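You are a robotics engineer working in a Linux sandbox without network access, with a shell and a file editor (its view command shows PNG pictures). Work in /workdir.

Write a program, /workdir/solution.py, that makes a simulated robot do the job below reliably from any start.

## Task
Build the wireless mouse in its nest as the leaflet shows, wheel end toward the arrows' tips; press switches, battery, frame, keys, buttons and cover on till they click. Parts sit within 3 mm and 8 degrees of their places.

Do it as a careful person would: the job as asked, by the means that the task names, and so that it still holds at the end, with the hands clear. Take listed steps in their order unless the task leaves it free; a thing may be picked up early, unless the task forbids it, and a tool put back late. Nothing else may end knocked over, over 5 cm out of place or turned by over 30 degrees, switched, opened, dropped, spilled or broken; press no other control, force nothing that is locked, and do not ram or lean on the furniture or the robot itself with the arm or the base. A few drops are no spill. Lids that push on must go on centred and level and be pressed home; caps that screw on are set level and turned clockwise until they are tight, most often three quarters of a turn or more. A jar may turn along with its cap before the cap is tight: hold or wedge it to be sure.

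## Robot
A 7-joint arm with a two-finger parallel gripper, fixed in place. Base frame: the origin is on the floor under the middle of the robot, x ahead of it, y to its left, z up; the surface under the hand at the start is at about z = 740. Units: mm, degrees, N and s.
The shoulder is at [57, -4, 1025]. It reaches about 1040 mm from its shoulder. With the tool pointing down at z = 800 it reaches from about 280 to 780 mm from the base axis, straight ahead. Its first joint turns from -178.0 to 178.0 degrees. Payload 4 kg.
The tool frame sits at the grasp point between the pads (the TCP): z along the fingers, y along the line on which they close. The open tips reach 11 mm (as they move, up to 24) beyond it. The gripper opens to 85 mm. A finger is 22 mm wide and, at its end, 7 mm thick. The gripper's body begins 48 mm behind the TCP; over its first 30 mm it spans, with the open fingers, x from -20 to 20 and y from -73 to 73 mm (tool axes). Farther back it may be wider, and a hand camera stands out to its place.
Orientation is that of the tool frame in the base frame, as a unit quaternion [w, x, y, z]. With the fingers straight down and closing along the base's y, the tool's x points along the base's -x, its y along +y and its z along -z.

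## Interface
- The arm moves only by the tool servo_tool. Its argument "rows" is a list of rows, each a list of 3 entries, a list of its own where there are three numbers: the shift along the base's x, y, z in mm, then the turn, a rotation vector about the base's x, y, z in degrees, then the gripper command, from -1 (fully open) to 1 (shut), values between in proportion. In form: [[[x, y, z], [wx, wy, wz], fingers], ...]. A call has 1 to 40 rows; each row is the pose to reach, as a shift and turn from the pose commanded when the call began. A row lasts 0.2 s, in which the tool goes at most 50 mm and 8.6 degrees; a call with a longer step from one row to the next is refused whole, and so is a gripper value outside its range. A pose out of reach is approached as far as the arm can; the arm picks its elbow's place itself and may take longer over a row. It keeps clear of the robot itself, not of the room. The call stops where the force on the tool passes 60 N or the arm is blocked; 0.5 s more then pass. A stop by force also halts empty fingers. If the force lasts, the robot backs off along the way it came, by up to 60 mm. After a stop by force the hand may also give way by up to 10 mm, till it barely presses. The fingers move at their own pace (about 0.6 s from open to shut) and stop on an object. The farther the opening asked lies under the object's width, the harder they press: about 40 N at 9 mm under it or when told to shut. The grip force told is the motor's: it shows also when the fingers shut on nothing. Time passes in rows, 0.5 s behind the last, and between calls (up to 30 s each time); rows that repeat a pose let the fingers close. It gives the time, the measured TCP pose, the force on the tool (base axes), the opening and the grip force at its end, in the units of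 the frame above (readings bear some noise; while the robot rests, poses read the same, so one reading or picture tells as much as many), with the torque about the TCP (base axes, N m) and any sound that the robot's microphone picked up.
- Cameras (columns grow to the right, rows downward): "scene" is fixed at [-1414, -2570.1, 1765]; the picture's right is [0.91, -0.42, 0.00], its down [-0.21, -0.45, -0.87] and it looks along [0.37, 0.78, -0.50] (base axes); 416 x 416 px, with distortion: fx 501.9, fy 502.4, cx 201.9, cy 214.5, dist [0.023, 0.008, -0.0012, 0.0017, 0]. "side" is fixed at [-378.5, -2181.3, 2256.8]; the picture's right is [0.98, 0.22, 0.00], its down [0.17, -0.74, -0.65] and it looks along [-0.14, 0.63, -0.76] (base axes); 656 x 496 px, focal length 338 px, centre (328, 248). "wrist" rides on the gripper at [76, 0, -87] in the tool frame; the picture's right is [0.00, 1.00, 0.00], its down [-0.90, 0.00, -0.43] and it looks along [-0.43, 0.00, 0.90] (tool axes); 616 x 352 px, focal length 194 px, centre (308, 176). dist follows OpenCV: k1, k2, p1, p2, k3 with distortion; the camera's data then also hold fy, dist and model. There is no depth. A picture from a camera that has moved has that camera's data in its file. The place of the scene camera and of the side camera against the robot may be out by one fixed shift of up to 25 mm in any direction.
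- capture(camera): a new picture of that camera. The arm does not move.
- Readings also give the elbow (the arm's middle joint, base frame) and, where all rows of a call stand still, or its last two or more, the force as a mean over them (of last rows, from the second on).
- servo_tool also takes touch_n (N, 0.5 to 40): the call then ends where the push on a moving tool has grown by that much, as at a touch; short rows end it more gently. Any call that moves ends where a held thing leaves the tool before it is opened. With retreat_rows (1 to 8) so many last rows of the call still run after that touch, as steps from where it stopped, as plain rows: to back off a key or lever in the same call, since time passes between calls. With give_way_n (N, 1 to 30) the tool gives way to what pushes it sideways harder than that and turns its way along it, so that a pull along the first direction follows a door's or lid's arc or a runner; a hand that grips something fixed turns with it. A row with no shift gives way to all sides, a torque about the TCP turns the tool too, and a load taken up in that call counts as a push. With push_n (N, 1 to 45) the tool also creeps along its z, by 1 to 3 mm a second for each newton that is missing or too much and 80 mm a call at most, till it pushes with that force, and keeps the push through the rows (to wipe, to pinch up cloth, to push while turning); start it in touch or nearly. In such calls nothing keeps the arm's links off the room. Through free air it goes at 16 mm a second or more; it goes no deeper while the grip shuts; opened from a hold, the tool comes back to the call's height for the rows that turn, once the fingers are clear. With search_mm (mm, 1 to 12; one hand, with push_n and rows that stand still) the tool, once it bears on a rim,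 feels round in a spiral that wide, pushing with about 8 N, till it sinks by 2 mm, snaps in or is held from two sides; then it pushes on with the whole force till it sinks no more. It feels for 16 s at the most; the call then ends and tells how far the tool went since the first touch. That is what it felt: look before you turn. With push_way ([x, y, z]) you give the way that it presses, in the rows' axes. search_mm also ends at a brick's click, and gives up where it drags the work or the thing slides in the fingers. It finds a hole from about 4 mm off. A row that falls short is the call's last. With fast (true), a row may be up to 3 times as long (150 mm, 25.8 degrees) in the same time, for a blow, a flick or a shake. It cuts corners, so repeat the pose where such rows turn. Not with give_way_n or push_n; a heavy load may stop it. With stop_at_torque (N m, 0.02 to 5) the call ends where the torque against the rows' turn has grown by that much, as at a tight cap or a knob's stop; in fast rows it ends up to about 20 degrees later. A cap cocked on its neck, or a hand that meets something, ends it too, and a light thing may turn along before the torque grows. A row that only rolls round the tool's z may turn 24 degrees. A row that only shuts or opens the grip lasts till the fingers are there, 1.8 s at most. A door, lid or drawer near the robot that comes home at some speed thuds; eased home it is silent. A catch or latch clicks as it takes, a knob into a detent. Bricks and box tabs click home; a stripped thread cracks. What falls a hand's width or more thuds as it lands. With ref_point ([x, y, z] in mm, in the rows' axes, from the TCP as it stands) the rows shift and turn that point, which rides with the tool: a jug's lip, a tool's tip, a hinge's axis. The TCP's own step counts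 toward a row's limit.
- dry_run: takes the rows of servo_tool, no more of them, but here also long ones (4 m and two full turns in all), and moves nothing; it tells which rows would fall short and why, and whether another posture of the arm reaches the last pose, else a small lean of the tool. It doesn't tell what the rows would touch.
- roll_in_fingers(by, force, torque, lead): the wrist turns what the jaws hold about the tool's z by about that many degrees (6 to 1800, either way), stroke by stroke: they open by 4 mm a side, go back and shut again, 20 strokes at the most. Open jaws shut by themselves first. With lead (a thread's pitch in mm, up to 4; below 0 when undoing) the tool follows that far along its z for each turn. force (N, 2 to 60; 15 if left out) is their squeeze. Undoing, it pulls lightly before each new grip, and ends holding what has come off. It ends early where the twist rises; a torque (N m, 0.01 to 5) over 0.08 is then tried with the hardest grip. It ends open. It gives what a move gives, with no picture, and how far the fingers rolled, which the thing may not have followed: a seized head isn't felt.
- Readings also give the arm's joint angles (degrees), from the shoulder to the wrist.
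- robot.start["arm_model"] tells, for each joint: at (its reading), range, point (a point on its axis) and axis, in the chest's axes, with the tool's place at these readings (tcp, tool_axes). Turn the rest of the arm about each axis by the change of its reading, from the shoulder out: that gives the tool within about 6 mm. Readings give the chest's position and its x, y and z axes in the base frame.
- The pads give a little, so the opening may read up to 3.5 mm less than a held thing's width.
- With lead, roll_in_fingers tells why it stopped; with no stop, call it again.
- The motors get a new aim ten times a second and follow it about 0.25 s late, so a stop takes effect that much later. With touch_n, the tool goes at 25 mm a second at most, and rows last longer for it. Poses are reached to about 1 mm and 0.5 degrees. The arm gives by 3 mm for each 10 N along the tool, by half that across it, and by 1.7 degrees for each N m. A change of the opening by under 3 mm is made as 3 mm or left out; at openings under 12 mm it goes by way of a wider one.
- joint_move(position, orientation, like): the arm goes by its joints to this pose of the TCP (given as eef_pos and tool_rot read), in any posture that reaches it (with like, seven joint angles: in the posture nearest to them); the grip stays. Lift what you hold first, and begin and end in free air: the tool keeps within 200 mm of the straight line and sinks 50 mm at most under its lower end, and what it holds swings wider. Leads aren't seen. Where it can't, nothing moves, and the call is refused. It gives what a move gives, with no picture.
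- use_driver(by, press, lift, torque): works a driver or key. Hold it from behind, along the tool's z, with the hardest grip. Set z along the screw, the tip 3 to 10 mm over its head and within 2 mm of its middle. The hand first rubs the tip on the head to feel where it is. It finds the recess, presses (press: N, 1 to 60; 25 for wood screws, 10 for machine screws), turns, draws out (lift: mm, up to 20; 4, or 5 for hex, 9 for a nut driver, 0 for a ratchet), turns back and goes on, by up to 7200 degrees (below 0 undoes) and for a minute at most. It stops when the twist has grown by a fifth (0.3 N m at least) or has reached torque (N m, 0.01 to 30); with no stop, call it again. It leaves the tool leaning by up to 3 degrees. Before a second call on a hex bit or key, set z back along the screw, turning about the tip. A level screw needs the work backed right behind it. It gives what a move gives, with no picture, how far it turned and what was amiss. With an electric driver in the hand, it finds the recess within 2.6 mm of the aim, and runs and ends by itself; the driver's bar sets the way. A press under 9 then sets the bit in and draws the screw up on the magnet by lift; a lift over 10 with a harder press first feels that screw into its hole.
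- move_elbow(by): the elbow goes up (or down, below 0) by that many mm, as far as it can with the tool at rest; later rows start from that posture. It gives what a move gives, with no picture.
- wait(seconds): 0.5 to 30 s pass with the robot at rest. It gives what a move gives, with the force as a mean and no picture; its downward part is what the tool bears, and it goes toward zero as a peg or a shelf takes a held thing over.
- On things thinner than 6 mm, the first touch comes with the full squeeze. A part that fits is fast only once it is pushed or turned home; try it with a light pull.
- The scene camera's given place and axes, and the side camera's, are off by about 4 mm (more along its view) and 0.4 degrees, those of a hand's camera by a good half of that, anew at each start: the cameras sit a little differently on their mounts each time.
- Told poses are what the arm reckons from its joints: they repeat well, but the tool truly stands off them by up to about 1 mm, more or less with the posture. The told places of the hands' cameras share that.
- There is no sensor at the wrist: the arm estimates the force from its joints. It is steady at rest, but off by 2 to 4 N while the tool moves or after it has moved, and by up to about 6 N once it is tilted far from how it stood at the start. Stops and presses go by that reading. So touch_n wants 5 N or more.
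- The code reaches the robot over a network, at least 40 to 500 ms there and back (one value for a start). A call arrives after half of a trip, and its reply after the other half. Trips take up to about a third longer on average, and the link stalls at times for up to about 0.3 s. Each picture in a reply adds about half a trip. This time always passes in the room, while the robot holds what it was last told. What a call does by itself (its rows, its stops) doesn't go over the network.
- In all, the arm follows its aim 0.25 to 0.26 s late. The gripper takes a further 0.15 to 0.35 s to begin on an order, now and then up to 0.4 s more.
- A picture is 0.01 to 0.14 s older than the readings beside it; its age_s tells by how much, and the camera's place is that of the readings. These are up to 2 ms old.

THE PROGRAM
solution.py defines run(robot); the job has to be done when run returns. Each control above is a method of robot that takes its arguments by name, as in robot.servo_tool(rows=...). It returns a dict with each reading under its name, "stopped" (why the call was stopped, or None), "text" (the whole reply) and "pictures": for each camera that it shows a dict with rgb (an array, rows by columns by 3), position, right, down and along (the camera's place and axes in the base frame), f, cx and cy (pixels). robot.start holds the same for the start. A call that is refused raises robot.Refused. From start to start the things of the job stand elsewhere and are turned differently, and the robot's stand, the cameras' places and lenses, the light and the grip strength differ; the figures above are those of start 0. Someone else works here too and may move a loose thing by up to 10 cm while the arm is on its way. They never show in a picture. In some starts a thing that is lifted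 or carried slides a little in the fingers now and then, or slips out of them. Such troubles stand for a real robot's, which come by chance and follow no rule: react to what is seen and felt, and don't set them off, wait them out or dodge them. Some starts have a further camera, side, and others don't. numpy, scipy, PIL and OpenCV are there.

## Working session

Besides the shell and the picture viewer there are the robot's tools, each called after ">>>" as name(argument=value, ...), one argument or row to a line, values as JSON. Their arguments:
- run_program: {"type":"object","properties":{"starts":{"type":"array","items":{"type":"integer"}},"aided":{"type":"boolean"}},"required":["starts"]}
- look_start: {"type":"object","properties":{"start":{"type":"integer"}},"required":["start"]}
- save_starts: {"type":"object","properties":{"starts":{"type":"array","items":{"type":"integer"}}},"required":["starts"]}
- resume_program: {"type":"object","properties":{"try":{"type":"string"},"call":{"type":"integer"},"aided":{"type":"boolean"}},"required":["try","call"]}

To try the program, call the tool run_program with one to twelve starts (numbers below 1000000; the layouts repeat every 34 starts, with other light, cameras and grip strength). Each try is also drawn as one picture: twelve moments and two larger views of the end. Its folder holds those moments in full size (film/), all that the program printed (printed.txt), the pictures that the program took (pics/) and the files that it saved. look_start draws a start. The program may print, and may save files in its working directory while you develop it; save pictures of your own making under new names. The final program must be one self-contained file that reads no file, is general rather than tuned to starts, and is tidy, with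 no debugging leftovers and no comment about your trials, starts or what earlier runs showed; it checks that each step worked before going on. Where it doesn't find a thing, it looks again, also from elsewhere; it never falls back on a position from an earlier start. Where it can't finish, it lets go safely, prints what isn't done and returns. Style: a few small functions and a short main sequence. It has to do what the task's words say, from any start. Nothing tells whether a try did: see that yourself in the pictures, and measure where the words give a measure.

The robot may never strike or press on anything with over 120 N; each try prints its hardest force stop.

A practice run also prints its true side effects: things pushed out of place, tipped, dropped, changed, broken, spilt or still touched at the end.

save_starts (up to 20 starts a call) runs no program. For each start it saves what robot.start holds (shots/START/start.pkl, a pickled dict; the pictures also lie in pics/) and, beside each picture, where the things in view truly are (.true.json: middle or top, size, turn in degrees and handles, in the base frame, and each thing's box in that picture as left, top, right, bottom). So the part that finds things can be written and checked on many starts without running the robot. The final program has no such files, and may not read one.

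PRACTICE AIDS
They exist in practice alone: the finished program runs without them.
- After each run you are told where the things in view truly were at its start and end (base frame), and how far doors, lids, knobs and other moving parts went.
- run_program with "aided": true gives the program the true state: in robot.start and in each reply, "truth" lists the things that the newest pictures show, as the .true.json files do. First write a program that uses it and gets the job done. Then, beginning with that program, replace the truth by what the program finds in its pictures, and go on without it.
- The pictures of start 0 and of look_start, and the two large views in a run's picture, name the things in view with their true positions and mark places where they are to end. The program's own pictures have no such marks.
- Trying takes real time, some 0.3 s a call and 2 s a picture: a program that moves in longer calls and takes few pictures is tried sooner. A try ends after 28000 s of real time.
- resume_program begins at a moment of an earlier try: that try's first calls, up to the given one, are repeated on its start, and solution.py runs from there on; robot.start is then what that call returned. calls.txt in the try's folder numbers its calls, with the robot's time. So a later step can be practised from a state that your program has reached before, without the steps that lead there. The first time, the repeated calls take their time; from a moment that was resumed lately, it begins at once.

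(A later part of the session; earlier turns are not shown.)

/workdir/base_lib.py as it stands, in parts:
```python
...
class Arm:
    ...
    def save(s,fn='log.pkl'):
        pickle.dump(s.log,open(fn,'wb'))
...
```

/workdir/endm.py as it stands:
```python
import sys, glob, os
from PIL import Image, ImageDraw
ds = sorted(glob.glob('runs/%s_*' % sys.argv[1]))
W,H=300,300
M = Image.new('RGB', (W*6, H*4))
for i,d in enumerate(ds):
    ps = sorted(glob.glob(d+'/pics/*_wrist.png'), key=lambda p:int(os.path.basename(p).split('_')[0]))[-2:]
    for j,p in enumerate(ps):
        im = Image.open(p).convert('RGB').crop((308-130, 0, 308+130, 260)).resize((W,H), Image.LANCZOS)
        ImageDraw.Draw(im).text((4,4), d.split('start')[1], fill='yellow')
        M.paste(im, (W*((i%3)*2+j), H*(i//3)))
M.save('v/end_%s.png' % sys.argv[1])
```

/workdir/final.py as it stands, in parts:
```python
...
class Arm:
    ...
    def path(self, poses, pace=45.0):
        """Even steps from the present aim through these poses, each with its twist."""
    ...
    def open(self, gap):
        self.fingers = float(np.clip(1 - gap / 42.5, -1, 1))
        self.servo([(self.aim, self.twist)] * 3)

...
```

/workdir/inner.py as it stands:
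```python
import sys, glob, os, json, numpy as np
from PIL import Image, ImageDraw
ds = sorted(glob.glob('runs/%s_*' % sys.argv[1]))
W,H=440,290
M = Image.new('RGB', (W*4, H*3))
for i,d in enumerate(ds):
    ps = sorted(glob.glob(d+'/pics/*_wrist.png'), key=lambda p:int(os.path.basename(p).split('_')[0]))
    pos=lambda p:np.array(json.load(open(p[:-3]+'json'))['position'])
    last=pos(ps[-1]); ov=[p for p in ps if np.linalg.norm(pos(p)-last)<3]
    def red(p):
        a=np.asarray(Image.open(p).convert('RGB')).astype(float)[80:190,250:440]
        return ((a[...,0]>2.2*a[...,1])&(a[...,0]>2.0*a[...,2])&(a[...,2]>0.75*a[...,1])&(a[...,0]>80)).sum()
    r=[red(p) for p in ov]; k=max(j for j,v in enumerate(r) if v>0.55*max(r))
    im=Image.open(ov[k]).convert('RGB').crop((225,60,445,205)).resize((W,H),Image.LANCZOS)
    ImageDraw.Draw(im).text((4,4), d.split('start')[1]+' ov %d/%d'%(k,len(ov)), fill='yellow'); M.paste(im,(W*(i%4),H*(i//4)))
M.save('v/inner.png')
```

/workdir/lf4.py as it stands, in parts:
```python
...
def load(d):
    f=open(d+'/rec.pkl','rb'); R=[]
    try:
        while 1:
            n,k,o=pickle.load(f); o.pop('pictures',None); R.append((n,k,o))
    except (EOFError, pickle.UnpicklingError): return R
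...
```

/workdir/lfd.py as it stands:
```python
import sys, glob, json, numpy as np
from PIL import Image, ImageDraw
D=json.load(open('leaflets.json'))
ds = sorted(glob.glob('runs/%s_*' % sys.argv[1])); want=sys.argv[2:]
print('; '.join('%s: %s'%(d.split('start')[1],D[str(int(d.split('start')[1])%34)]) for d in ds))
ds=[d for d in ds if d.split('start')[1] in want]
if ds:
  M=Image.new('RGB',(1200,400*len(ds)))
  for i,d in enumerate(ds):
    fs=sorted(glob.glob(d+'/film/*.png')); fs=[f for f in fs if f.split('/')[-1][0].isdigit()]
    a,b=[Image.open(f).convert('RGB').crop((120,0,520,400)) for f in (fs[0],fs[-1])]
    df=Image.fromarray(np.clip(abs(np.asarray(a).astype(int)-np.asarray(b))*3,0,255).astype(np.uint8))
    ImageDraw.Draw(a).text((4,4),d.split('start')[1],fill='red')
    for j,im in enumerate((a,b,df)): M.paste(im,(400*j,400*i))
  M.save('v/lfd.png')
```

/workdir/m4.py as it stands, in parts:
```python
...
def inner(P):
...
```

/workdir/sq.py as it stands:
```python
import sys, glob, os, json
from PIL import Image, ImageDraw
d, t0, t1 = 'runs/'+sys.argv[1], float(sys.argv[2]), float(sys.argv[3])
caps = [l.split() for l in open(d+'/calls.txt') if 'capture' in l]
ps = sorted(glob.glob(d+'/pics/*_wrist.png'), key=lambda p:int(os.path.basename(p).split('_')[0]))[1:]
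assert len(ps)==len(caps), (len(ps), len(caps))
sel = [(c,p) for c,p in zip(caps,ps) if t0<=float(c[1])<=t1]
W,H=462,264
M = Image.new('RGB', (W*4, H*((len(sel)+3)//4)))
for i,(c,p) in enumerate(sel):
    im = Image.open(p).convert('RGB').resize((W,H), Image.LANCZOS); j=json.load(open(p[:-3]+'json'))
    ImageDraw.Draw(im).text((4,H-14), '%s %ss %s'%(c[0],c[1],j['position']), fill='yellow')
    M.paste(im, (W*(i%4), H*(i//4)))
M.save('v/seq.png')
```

>>> run_program(
  starts=[222,223,224,225,226,227,228,229,230,231,232,233],
)

```text
start 222: the program ran to its end; ended at 1704 s after 904 calls; force stops 0; side effects: none; picture: runs/052_start222/film.png
truly, at the start (base frame, mm): mouse bottom middle [581.0, 464.0, 749.0], turned -47.0 degrees; sensor lens middle [196.0, 418.0, 746.0], turned -144.0 degrees; mouse board middle [516.0, 578.0, 757.0], turned -34.0 degrees; scroll wheel middle [413.0, 473.0, 758.0], turned 59.0 degrees; mouse frame middle [740.0, 296.0, 748.0], turned -59.0 degrees; palm cover middle [771.0, 186.0, 748.0], turned 135.0 degrees; wheel stand middle [413.0, 473.0, 750.0], turned -31.0 degrees
truly, at the end (base frame, mm): mouse bottom middle [604.0, 364.0, 759.0], turned -45.0 degrees; mouse frame middle [604.0, 364.0, 766.0], turned -45.0 degrees; wheel stand middle [413.0, 473.0, 750.0], turned -31.0 degrees; board rest middle [511.0, 571.0, 746.0], turned -34.0 degrees
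The mouse is built.

start 223: the program ran to its end; ended at 1249 s after 684 calls; force stops 0; side effects: none; picture: runs/052_start223/film.png
truly, at the start (base frame, mm): mouse bottom middle [333.0, 535.0, 749.0], turned 125.0 degrees; sensor lens middle [165.0, 548.0, 746.0], turned -170.0 degrees; mouse board middle [335.0, 712.0, 757.0], turned -31.0 degrees; scroll wheel middle [269.0, 631.0, 758.0], turned 66.0 degrees; battery pack middle [503.0, 285.0, 746.0], turned 8.0 degrees; mouse frame middle [612.0, 111.0, 748.0], turned -74.0 degrees; left mouse button middle [387.0, 328.0, 748.0], turned 17.0 degrees; right mouse button middle [408.0, 242.0, 748.0], turned -161.0 degrees; palm cover middle [659.0, 342.0, 748.0], turned 7.0 degrees; wheel stand middle [269.0, 631.0, 750.0], turned -24.0 degrees
truly, at the end (base frame, mm): mouse bottom middle [463.0, 506.0, 759.0], turned -45.0 degrees; mouse frame middle [463.0, 506.0, 766.0], turned -45.0 degrees; palm cover middle [441.0, 484.0, 779.0], turned -45.0 degrees; board rest middle [330.0, 705.0, 746.0], turned -31.0 degrees
The mouse is built.

start 224: the program ran to its end; ended at 1281 s after 623 calls; force stops 0; side effects: none; picture: runs/052_start224/film.png
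truly, at the start (base frame, mm): mouse bottom middle [375.0, -191.0, 749.0], turned 126.0 degrees; mouse board middle [550.0, 117.0, 757.0], turned -90.0 degrees; battery pack middle [380.0, -285.0, 746.0], turned 174.0 degrees; mouse frame middle [665.0, -233.0, 748.0], turned -82.0 degrees; left mouse button middle [675.0, -339.0, 748.0], turned -109.0 degrees; right mouse button middle [488.0, -289.0, 748.0], turned 5.0 degrees; palm cover middle [397.0, -22.0, 748.0], turned -166.0 degrees
truly, at the end (base frame, mm): mouse bottom middle [585.0, -120.0, 759.0], turned -89.0 degrees; scroll wheel middle [619.0, -120.0, 766.0], turned 1.0 degrees; brass weight middle [548.0, -121.0, 759.0], turned 60.0 degrees; brass weight middle [548.0, -134.0, 759.0], turned -166.0 degrees; battery pack middle [563.0, -121.0, 759.0], turned -89.0 degrees; mouse frame middle [585.0, -120.0, 766.0], turned -90.0 degrees; speed key middle [598.0, -120.0, 778.0], turned 91.0 degrees; speed key middle [587.0, -120.0, 778.0], turned 92.0 degrees; left mouse button middle [609.0, -103.0, 778.0], turned -91.0 degrees; right mouse button middle [609.0, -137.0, 778.0], turned -90.0 degrees; palm cover middle [554.0, -120.0, 779.0], turned -90.0 degrees; board rest middle [542.0, 117.0, 746.0], turned -90.0 degrees; wheel stand middle [690.0, 110.0, 750.0], turned -92.0 degrees; mouse leaflet middle [880.0, -134.0, 873.0], turned -93.0 degrees
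The mouse is built.

start 225: the program ran to its end; ended at 1273 s after 635 calls; force stops 0; side effects: none; picture: runs/052_start225/film.png
truly, at the start (base frame, mm): mouse bottom middle [389.0, -98.0, 749.0], turned 179.0 degrees; sensor lens middle [507.0, 160.0, 746.0], turned -27.0 degrees; mouse board middle [595.0, 54.0, 757.0], turned -121.0 degrees; scroll wheel middle [619.0, 152.0, 758.0], turned -22.0 degrees; brass weight middle [454.0, -428.0, 747.0], turned -50.0 degrees; micro switch middle [550.0, 156.0, 743.0], turned -143.0 degrees; battery pack middle [606.0, -383.0, 746.0], turned -172.0 degrees; mouse frame middle [504.0, -333.0, 748.0], turned 174.0 degrees; speed key middle [438.0, -224.0, 743.0], turned -172.0 degrees; left mouse button middle [726.0, -342.0, 748.0], turned -125.0 degrees; right mouse button middle [584.0, -272.0, 748.0], turned 145.0 degrees; palm cover middle [376.0, -284.0, 748.0], turned 64.0 degrees; trackball board middle [594.0, -535.0, 757.0], turned -90.0 degrees; board rest middle [594.0, -535.0, 746.0], turned -90.0 degrees
truly, at the end (base frame, mm): mouse bottom middle [585.0, -120.0, 759.0], turned -90.0 degrees; scroll wheel middle [618.0, -120.0, 766.0], turned -1.0 degrees; brass weight middle [548.0, -134.0, 759.0], turned -105.0 degrees; brass weight middle [548.0, -120.0, 759.0], turned 28.0 degrees; battery pack middle [563.0, -120.0, 759.0], turned -90.0 degrees; mouse frame middle [585.0, -120.0, 766.0], turned -90.0 degrees; speed key middle [598.0, -120.0, 778.0], turned -91.0 degrees; speed key middle [587.0, -120.0, 778.0], turned -90.0 degrees; left mouse button middle [609.0, -103.0, 778.0], turned -91.0 degrees; right mouse button middle [609.0, -137.0, 778.0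], turned -90.0 degrees; palm cover middle [554.0, -120.0, 779.0], turned -90.0 degrees; board rest middle [588.0, 58.0, 746.0], turned -121.0 degrees; wheel stand middle [619.0, 152.0, 750.0], turned -112.0 degrees; mouse leaflet middle [832.0, -61.0, 873.0], turned -87.0 degrees
The mouse is built.

start 226: the program ran to its end; ended at 1257 s after 668 calls; force stops 0; side effects: none; picture: runs/052_start226/film.png
truly, at the start (base frame, mm): mouse bottom middle [235.0, 353.0, 749.0], turned 85.0 degrees; sensor lens middle [515.0, 267.0, 746.0], turned 67.0 degrees; mouse board middle [343.0, 535.0, 757.0], turned -21.0 degrees; brass weight middle [374.0, 267.0, 747.0], turned 79.0 degrees; battery pack middle [670.0, 429.0, 746.0], turned -83.0 degrees; mouse frame middle [600.0, 394.0, 748.0], turned 52.0 degrees; speed key middle [519.0, 357.0, 743.0], turned 135.0 degrees; left mouse button middle [591.0, 148.0, 748.0], turned 52.0 degrees; right mouse button middle [489.0, 114.0, 748.0], turned 25.0 degrees; palm cover middle [425.0, 228.0, 748.0], turned 127.0 degrees; trackball board middle [763.0, 148.0, 757.0], turned -45.0 degrees; board rest middle [763.0, 148.0, 746.0], turned -45.0 degrees
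truly, at the end (base frame, mm): mouse bottom middle [463.0, 435.0, 759.0], turned -45.0 degrees; mouse board middle [474.0, 446.0, 763.0], turned -45.0 degrees; brass weight middle [427.0, 419.0, 759.0], turned -7.0 degrees; brass weight middle [447.0, 399.0, 759.0], turned -125.0 degrees; brass weight middle [437.0, 409.0, 759.0], turned -74.0 degrees; battery pack middle [448.0, 420.0, 759.0], turned -45.0 degrees; mouse frame middle [463.0, 435.0, 766.0], turned -45.0 degrees; speed key middle [464.0, 436.0, 778.0], turned -45.0 degrees; left mouse button middle [468.0, 464.0, 778.0], turned -45.0 degrees; right mouse button middle [492.0, 440.0, 778.0], turned -44.0 degrees; palm cover middle [441.0, 413.0, 779.0], turned -45.0 degrees; board rest middle [340.0, 528.0, 746.0], turned -21.0 degrees; wheel stand middle [356.0, 637.0, 750.0], turned -22.0 degrees
The mouse is built.

start 227: the program ran to its end; ended at 1517 s after 792 calls; force stops 0; side effects: none; picture: runs/052_start227/film.png
truly, at the start (base frame, mm): mouse bottom middle [340.0, 741.0, 749.0], turned -86.0 degrees; mouse board middle [296.0, 573.0, 757.0], turned -45.0 degrees; scroll wheel middle [235.0, 475.0, 758.0], turned 52.0 degrees; battery pack middle [566.0, 257.0, 746.0], turned -108.0 degrees; mouse frame middle [532.0, 331.0, 748.0], turned -43.0 degrees; left mouse button middle [575.0, 433.0, 748.0], turned 43.0 degrees; right mouse button middle [651.0, 172.0, 748.0], turned -134.0 degrees; palm cover middle [697.0, 330.0, 748.0], turned -120.0 degrees; wheel stand middle [236.0, 475.0, 750.0], turned -38.0 degrees; board rest middle [290.0, 567.0, 746.0], turned -45.0 degrees
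truly, at the end (base frame, mm): mouse bottom middle [463.0, 435.0, 759.0], turned -45.0 degrees; mouse board middle [474.0, 446.0, 763.0], turned -45.0 degrees; brass weight middle [447.0, 399.0, 759.0], turned -131.0 degrees; brass weight middle [428.0, 418.0, 759.0], turned 151.0 degrees; brass weight middle [437.0, 409.0, 759.0], turned 179.0 degrees; battery pack middle [448.0, 420.0, 759.0], turned -45.0 degrees; mouse frame middle [463.0, 435.0, 766.0], turned -45.0 degrees; speed key middle [464.0, 436.0, 778.0], turned -45.0 degrees; left mouse button middle [468.0, 464.0, 778.0], turned -46.0 degrees; right mouse button middle [492.0, 440.0, 778.0], turned -45.0 degrees; palm cover middle [441.0, 413.0, 779.0], turned -45.0 degrees; wheel stand middle [235.0, 474.0, 750.0], turned -38.0 degrees; board rest middle [290.0, 567.0, 746.0], turned -45.0 degrees; mouse leaflet middle [651.0, 609.0, 873.0], turned -42.0 degrees
The mouse is built.

start 228: the program ran to its end; ended at 1232 s after 679 calls; force stops 0; side effects: none; picture: runs/052_start228/film.png
truly, at the start (base frame, mm): mouse bottom middle [404.0, 321.0, 749.0], turned -154.0 degrees; mouse board middle [362.0, 508.0, 757.0], turned -71.0 degrees; mouse frame middle [641.0, 177.0, 748.0], turned -139.0 degrees; left mouse button middle [655.0, 284.0, 748.0], turned -8.0 degrees; right mouse button middle [453.0, 207.0, 748.0], turned 84.0 degrees; palm cover middle [528.0, 268.0, 748.0], turned 119.0 degrees
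truly, at the end (base frame, mm): mouse bottom middle [498.0, 399.0, 759.0], turned -45.0 degrees; mouse board middle [509.0, 410.0, 763.0], turned -45.0 degrees; brass weight middle [482.0, 363.0, 759.0], turned -141.0 degrees; brass weight middle [472.0, 373.0, 759.0], turned -17.0 degrees; brass weight middle [463.0, 383.0, 759.0], turned 146.0 degrees; battery pack middle [483.0, 384.0, 759.0], turned 135.0 degrees; mouse frame middle [498.0, 399.0, 766.0], turned -45.0 degrees; speed key middle [500.0, 401.0, 778.0], turned 135.0 degrees; left mouse button middle [503.0, 428.0, 778.0], turned -45.0 degrees; right mouse button middle [527.0, 404.0, 778.0], turned -44.0 degrees; palm cover middle [477.0, 377.0, 779.0], turned -45.0 degrees; board rest middle [354.0, 505.0, 746.0], turned -71.0 degrees; wheel stand middle [277.0, 675.0, 750.0], turned -8.0 degrees
The mouse is built.

start 229: the program ran to its end; ended at 2326 s after 1053 calls; force stops 0; side effects: none; picture: runs/052_start229/film.png
truly, at the start (base frame, mm): mouse bottom middle [450.0, 423.0, 749.0], turned -41.0 degrees; mouse board middle [287.0, 437.0, 757.0], turned -15.0 degrees; scroll wheel middle [395.0, 495.0, 758.0], turned 53.0 degrees; battery pack middle [585.0, 155.0, 746.0], turned 176.0 degrees; mouse frame middle [439.0, 225.0, 748.0], turned -102.0 degrees; left mouse button middle [591.0, 2.0, 748.0], turned -163.0 degrees; right mouse button middle [684.0, 397.0, 748.0], turned -38.0 degrees; board rest middle [285.0, 430.0, 746.0], turned -15.0 degrees; wheel stand middle [395.0, 495.0, 750.0], turned -37.0 degrees
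truly, at the end (base frame, mm): mouse bottom middle [533.0, 364.0, 759.0], turned -45.0 degrees; mouse board middle [545.0, 375.0, 763.0], turned -45.0 degrees; brass weight middle [517.0, 328.0, 759.0], turned -1.0 degrees; brass weight middle [507.0, 338.0, 759.0], turned -86.0 degrees; brass weight middle [498.0, 348.0, 759.0], turned -92.0 degrees; battery pack middle [518.0, 349.0, 759.0], turned 135.0 degrees; mouse frame middle [533.0, 364.0, 766.0], turned -46.0 degrees; left mouse button middle [539.0, 393.0, 778.0], turned -46.0 degrees; right mouse button middle [562.0, 369.0, 778.0], turned -44.0 degrees; palm cover middle [511.0, 343.0, 779.0], turned -46.0 degrees; board rest middle [285.0, 430.0, 746.0], turned -15.0 degrees; wheel stand middle [395.0, 495.0, 750.0], turned -37.0 degrees
The mouse is built.

start 230: the program ran to its end; ended at 1613 s after 711 calls; force stops 0; side effects: none; picture: runs/052_start230/film.png
truly, at the start (base frame, mm): mouse bottom middle [208.0, 505.0, 749.0], turned 84.0 degrees; brass weight middle [480.0, 330.0, 747.0], turned -136.0 degrees; brass weight middle [618.0, 475.0, 747.0], turned -158.0 degrees; micro switch middle [350.0, 582.0, 743.0], turned -19.0 degrees; battery pack middle [606.0, 394.0, 746.0], turned 1.0 degrees; mouse frame middle [517.0, 410.0, 748.0], turned -45.0 degrees; speed key middle [592.0, 310.0, 743.0], turned 66.0 degrees; speed key middle [563.0, 134.0, 743.0], turned 72.0 degrees; left mouse button middle [596.0, 236.0, 748.0], turned -82.0 degrees; right mouse button middle [353.0, 325.0, 748.0], turned 33.0 degrees; palm cover middle [315.0, 425.0, 748.0], turned -128.0 degrees; trackball board middle [763.0, 219.0, 757.0], turned -45.0 degrees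; board rest middle [763.0, 219.0, 746.0], turned -45.0 degrees
truly, at the end (base frame, mm): mouse bottom middle [463.0, 506.0, 759.0], turned -45.0 degrees; mouse frame middle [463.0, 506.0, 766.0], turned -45.0 degrees; board rest middle [306.0, 645.0, 746.0], turned -18.0 degrees
The mouse is built.

start 231: the program ran to its end; ended at 1245 s after 677 calls; force stops 0; side effects: none; picture: runs/052_start231/film.png
truly, at the start (base frame, mm): mouse bottom middle [729.0, -318.0, 749.0], turned -87.0 degrees; sensor lens middle [398.0, -317.0, 746.0], turned -46.0 degrees; brass weight middle [132.0, -484.0, 747.0], turned -69.0 degrees; brass weight middle [374.0, -634.0, 747.0], turned 19.0 degrees; battery pack middle [375.0, -533.0, 746.0], turned -67.0 degrees; mouse frame middle [219.0, -437.0, 748.0], turned 0.0 degrees; speed key middle [165.0, -540.0, 743.0], turned 75.0 degrees; left mouse button middle [-9.0, -617.0, 748.0], turned 97.0 degrees; right mouse button middle [255.0, -695.0, 748.0], turned -107.0 degrees; palm cover middle [213.0, -594.0, 748.0], turned -77.0 degrees; trackball board middle [113.0, -728.0, 757.0], turned -135.0 degrees; board rest middle [113.0, -728.0, 746.0], turned -135.0 degrees; encoder roller middle [26.0, -790.0, 753.0], turned 135.0 degrees; red ball middle [187.0, -802.0, 765.0], turned -135.0 degrees; encoder roller middle [56.0, -820.0, 753.0], turned 135.0 degrees; ball stand middle [187.0, -802.0, 744.0], turned -135.0 degrees
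truly, at the end (base frame, mm): mouse bottom middle [399.0, -428.0, 759.0], turned -135.0 degrees; scroll wheel middle [423.0, -451.0, 766.0], turned -45.0 degrees; brass weight middle [363.0, -412.0, 759.0], turned -119.0 degrees; brass weight middle [373.0, -402.0, 759.0], turned 31.0 degrees; brass weight middle [383.0, -392.0, 759.0], turned -60.0 degrees; battery pack middle [384.0, -413.0, 759.0], turned -135.0 degrees; mouse frame middle [399.0, -428.0, 766.0], turned -135.0 degrees; speed key middle [401.0, -429.0, 778.0], turned -135.0 degrees; speed key middle [409.0, -437.0, 778.0], turned 45.0 degrees; left mouse button middle [428.0, -432.0, 778.0], turned -136.0 degrees; right mouse button middle [404.0, -456.0, 778.0], turned -134.0 degrees; palm cover middle [378.0, -406.0, 779.0], turned -135.0 degrees; board rest middle [439.0, -167.0, 746.0], turned -162.0 degrees; wheel stand middle [540.0, -106.0, 750.0], turned -104.0 degrees; mouse leaflet middle [596.0, -656.0, 873.0], turned -127.0 degrees
The mouse is built.

start 232: the program ran to its end; ended at 1353 s after 706 calls; force stops 0; side effects: none; picture: runs/052_start232/film.png
truly, at the start (base frame, mm): mouse bottom middle [169.0, 411.0, 749.0], turned 109.0 degrees; mouse board middle [307.0, 585.0, 757.0], turned -51.0 degrees; brass weight middle [294.0, 431.0, 747.0], turned -65.0 degrees; brass weight middle [371.0, 481.0, 747.0], turned 152.0 degrees; micro switch middle [404.0, 558.0, 743.0], turned -34.0 degrees; micro switch middle [411.0, 515.0, 743.0], turned 121.0 degrees; micro switch middle [256.0, 531.0, 743.0], turned 105.0 degrees; battery pack middle [536.0, 320.0, 746.0], turned 21.0 degrees; mouse frame middle [433.0, 248.0, 748.0], turned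 -177.0 degrees; speed key middle [599.0, 271.0, 743.0], turned 76.0 degrees; left mouse button middle [610.0, 45.0, 748.0], turned -171.0 degrees; right mouse button middle [470.0, 108.0, 748.0], turned 93.0 degrees; palm cover middle [673.0, 217.0, 748.0], turned 99.0 degrees; trackball board middle [763.0, 148.0, 757.0], turned -45.0 degrees
truly, at the end (base frame, mm): mouse bottom middle [463.0, 435.0, 759.0], turned -45.0 degrees; mouse board middle [474.0, 446.0, 763.0], turned -45.0 degrees; brass weight middle [447.0, 399.0, 759.0], turned -166.0 degrees; brass weight middle [427.0, 419.0, 759.0], turned 46.0 degrees; brass weight middle [437.0, 409.0, 759.0], turned -78.0 degrees; battery pack middle [448.0, 420.0, 759.0], turned -45.0 degrees; mouse frame middle [463.0, 435.0, 766.0], turned -45.0 degrees; speed key middle [464.0, 436.0, 778.0], turned -45.0 degrees; left mouse button middle [468.0, 464.0, 778.0], turned -46.0 degrees; right mouse button middle [492.0, 440.0, 778.0], turned -44.0 degrees; palm cover middle [441.0, 413.0, 779.0], turned -45.0 degrees; board rest middle [301.0, 580.0, 746.0], turned -51.0 degrees; mouse leaflet middle [644.0, 581.0, 873.0], turned -49.0 degrees; wheel stand middle [237.0, 680.0, 750.0], turned -65.0 degrees
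The mouse is built.

start 233: the program ran to its end; ended at 1481 s after 752 calls; force stops 0; side effects: none; picture: runs/052_start233/film.png
truly, at the start (base frame, mm): mouse bottom middle [215.0, 402.0, 749.0], turned -33.0 degrees; sensor lens middle [424.0, 375.0, 746.0], turned -109.0 degrees; mouse board middle [477.0, 535.0, 757.0], turned -52.0 degrees; scroll wheel middle [274.0, 514.0, 758.0], turned 66.0 degrees; micro switch middle [371.0, 539.0, 743.0], turned -156.0 degrees; battery pack middle [725.0, 109.0, 746.0], turned 12.0 degrees; mouse frame middle [420.0, 233.0, 748.0], turned 97.0 degrees; speed key middle [389.0, 413.0, 743.0], turned 7.0 degrees; left mouse button middle [644.0, 316.0, 748.0], turned 34.0 degrees; right mouse button middle [840.0, 211.0, 748.0], turned 163.0 degrees; wheel stand middle [274.0, 514.0, 750.0], turned -24.0 degrees; board rest middle [471.0, 531.0, 746.0], turned -52.0 degrees
truly, at the end (base frame, mm): mouse bottom middle [534.0, 364.0, 759.0], turned -45.0 degrees; mouse board middle [545.0, 375.0, 763.0], turned -45.0 degrees; brass weight middle [498.0, 348.0, 759.0], turned 77.0 degrees; brass weight middle [508.0, 338.0, 759.0], turned 29.0 degrees; brass weight middle [518.0, 328.0, 759.0], turned 99.0 degrees; battery pack middle [519.0, 349.0, 759.0], turned 135.0 degrees; mouse frame middle [534.0, 364.0, 766.0], turned -45.0 degrees; left mouse button middle [539.0, 393.0, 778.0], turned -45.0 degrees; right mouse button middle [563.0, 369.0, 778.0], turned -45.0 degrees; palm cover middle [512.0, 342.0, 779.0], turned -45.0 degrees; wheel stand middle [274.0, 514.0, 750.0], turned -24.0 degrees; mouse leaflet middle [620.0, 623.0, 873.0], turned -43.0 degrees
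The mouse is built.
```

```bash
cd /workdir; python endm.py 052; python inner.py 052; python lfd.py 052 222 223 226 228 229 230; python - <<'E'
from PIL import Image
a=Image.open('/workdir/v/end_052.png'); b=Image.open('/workdir/v/inner.png'); c=Image.open('/workdir/v/lfd.png')
M=Image.new('RGB',(1800,1200))
ends=[a.crop((600*(i%3)+300,300*(i//3),600*(i%3)+600,300*(i//3)+200)) for i in range(12)]
for i,e in enumerate(ends): M.paste(e,(300*(i%6),200*(i//6)))
for i in range(12): M.paste(b.crop((440*(i%4),290*(i//4),440*(i%4+1),290*(i//4+1))).resize((300,200),Image.LANCZOS),(300*(i%6),400+200*(i//6)))
for i in range(c.size[1]//400):
    M.paste(c.crop((400+100,400*i,800,400*i+200)),(300*i,800)); M.paste(c.crop((800+100,400*i,1200,400*i+200)),(300*i,1000))
M.save('/workdir/v/all.png')
E
```

```text
222: [[822.0, 553.0], -47.0]; 223: [[640.0, 643.0], -41.0]; 224: [[880.0, -134.0], -93.0]; 225: [[832.0, -61.0], -87.0]; 226: [[697.0, 608.0], -44.0]; 227: [[651.0, 609.0], -42.0]; 228: [[733.0, 586.0], -39.0]; 229: [[758.0, 541.0], -45.0]; 230: [[692.0, 702.0], -58.0]; 231: [[596.0, -656.0], -127.0]; 232: [[644.0, 581.0], -49.0]; 233: [[620.0, 623.0], -43.0]
```

View /workdir/v/all.png

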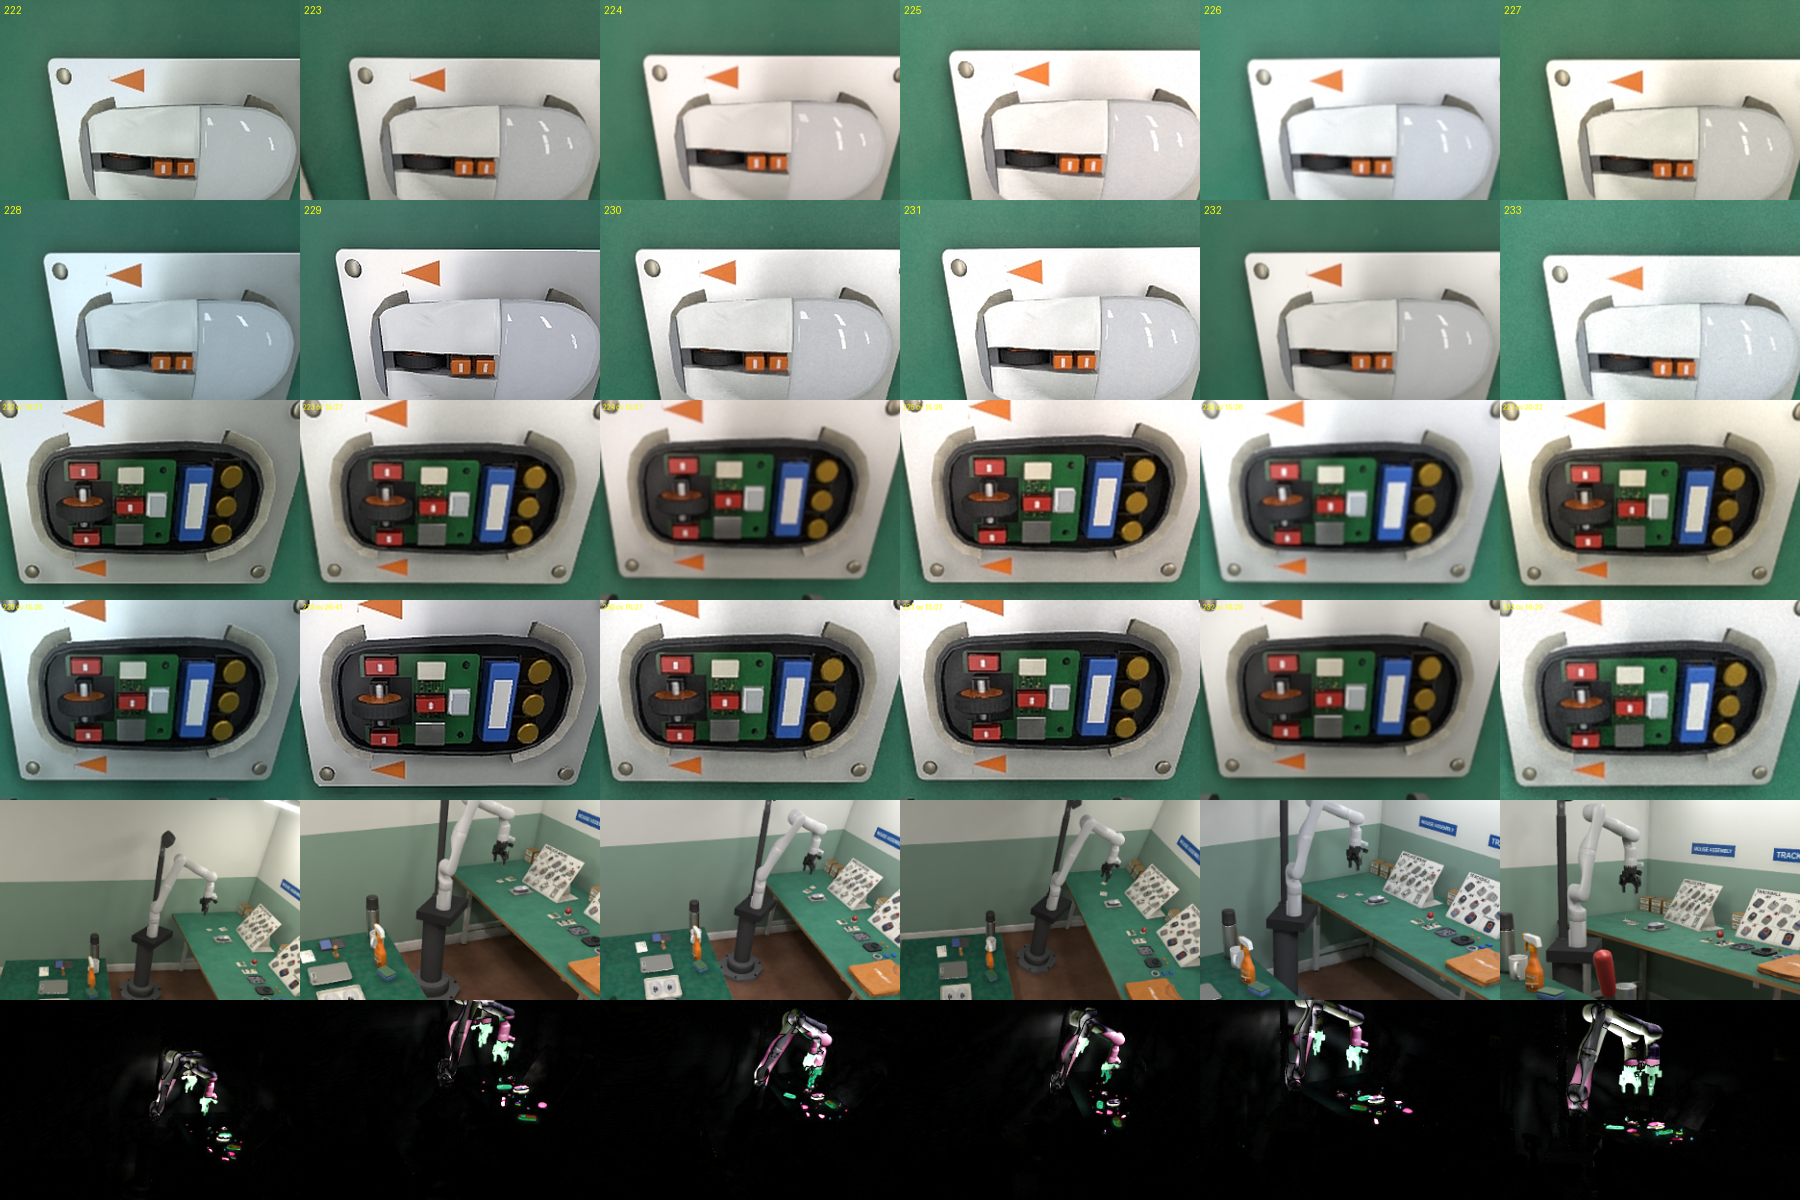

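```bash
cd /workdir; awk 'NF>4' runs/05[12]_*/calls.txt | cut -d' ' -f4- | sort | uniq -c; python - <<'E'
import sys, glob, os, json, numpy as np
from PIL import Image, ImageDraw
d='runs/052_start229'
ps = sorted(glob.glob(d+'/pics/*_wrist.png'), key=lambda p:int(os.path.basename(p).split('_')[0]))[1:]
caps = [l.split() for l in open(d+'/calls.txt') if 'capture' in l]
pos=lambda p:np.array(json.load(open(p[:-3]+'json'))['position'])
last=pos(ps[-1]); ov=[(c,p) for c,p in zip(caps,ps) if np.linalg.norm(pos(p)-last)<3]
M=Image.new('RGB',(7*260,6*170))
for i,(c,p) in enumerate(ov[:42]):
    im=Image.open(p).convert('RGB').crop((205,45,465,215)); ImageDraw.Draw(im).text((2,2),c[1],fill='red'); M.paste(im,(260*(i%7),170*(i//7)))
M.save('v/ov.png')
E
```

```text
(no output)
```

View /workdir/v/ov.png

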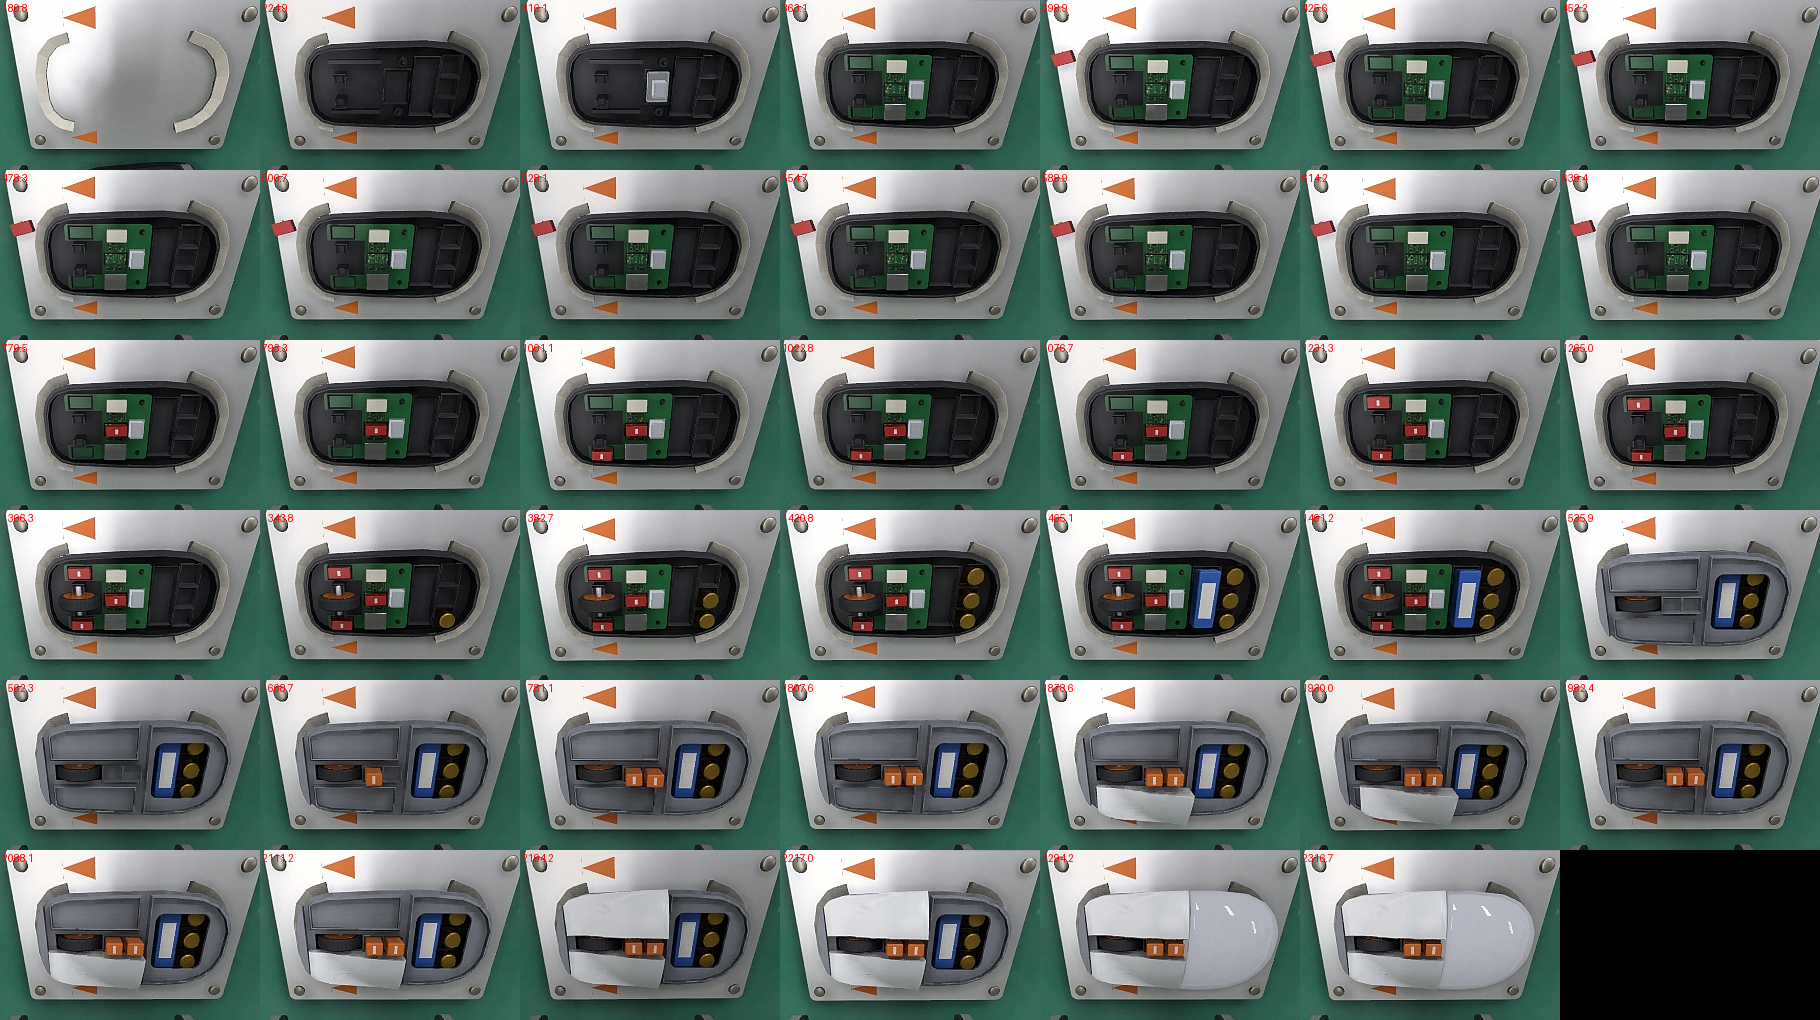

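```bash
cd /workdir; awk '$2>365 && $2<700 {printf "%s:%s:%s ", $1,$2,substr($4,1,3)}' runs/052_start229/calls.txt; python sq.py 052_start229 570 665
```

```text
179:367.6:ser 180:367.9:cap 181:372.6:ser 182:372.9:cap 183:375.2:ser 184:377.0:ser 185:377.3:cap 186:380.6:ser 187:382.6:ser 188:384.4:ser 189:387.3:ser 190:389.1:ser 191:391.1:ser 192:393.3:ser 193:396.0:ser 194:396.3:cap 195:398.5:ser 196:398.9:cap 197:403.7:ser 198:408.2:ser 199:408.5:cap 200:411.8:ser 201:414.1:ser 202:416.1:ser 203:418.3:ser 204:422.8:ser 205:423.1:cap 206:425.3:ser 207:425.6:cap 208:430.9:ser 209:435.4:ser 210:435.7:cap 211:439.0:ser 212:440.8:ser 213:442.8:ser 214:444.9:ser 215:449.3:ser 216:449.6:cap 217:451.9:ser 218:452.2:cap 219:457.8:ser 220:461.7:ser 221:462.0:cap 222:465.3:ser 223:467.5:ser 224:469.5:ser 225:471.6:ser 226:475.4:ser 227:475.7:cap 228:478.0:ser 229:478.3:cap 230:483.4:ser 231:485.5:ser 232:485.8:cap 233:489.1:ser 234:491.3:ser 235:493.4:ser 236:495.4:ser 237:497.8:ser 238:498.1:cap 239:500.4:ser 240:500.7:cap 241:505.9:ser 242:510.6:ser 243:510.9:cap 244:514.1:ser 245:516.4:ser 246:518.4:ser 247:520.6:ser 248:525.2:ser 249:525.5:cap 250:527.8:ser 251:528.1:cap 252:533.6:ser 253:538.0:ser 254:538.4:cap 255:541.4:ser 256:543.2:ser 257:545.2:ser 258:547.3:ser 259:551.7:ser 260:552.0:cap 261:554.4:ser 262:554.7:cap 263:559.9:ser 264:565.1:ser 265:567.9:ser 266:568.3:cap 267:571.5:ser 268:573.6:ser 269:575.6:ser 270:577.8:ser 271:583.1:ser 272:585.9:ser 273:586.2:cap 274:588.5:ser 275:588.9:cap 276:594.3:ser 277:598.1:ser 278:598.4:cap 279:601.3:ser 280:603.2:ser 281:605.2:ser 282:607.5:ser 283:611.3:ser 284:611.6:cap 285:613.8:ser 286:614.2:cap 287:619.6:ser 288:623.4:ser 289:623.7:cap 290:626.8:ser 291:628.6:ser 292:630.6:ser 293:632.6:ser 294:636.5:ser 295:636.8:cap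 296:639.1:ser 297:639.4:cap 298:644.6:ser 299:648.6:ser 300:649.0:cap 301:652.2:ser 302:654.0:ser 303:655.9:ser 304:657.7:ser 305:660.8:ser 306:663.2:ser 307:665.7:ser 308:667.5:ser 309:669.2:ser 310:671.2:ser 311:673.6:ser 312:673.9:cap 313:676.4:ser 314:676.6:cap 315:682.2:ser 316:682.6:cap 317:684.9:ser 318:686.7:ser 319:687.0:cap 320:690.2:ser 321:692.1:ser 322:693.9:ser 323:698.5:ser 
```

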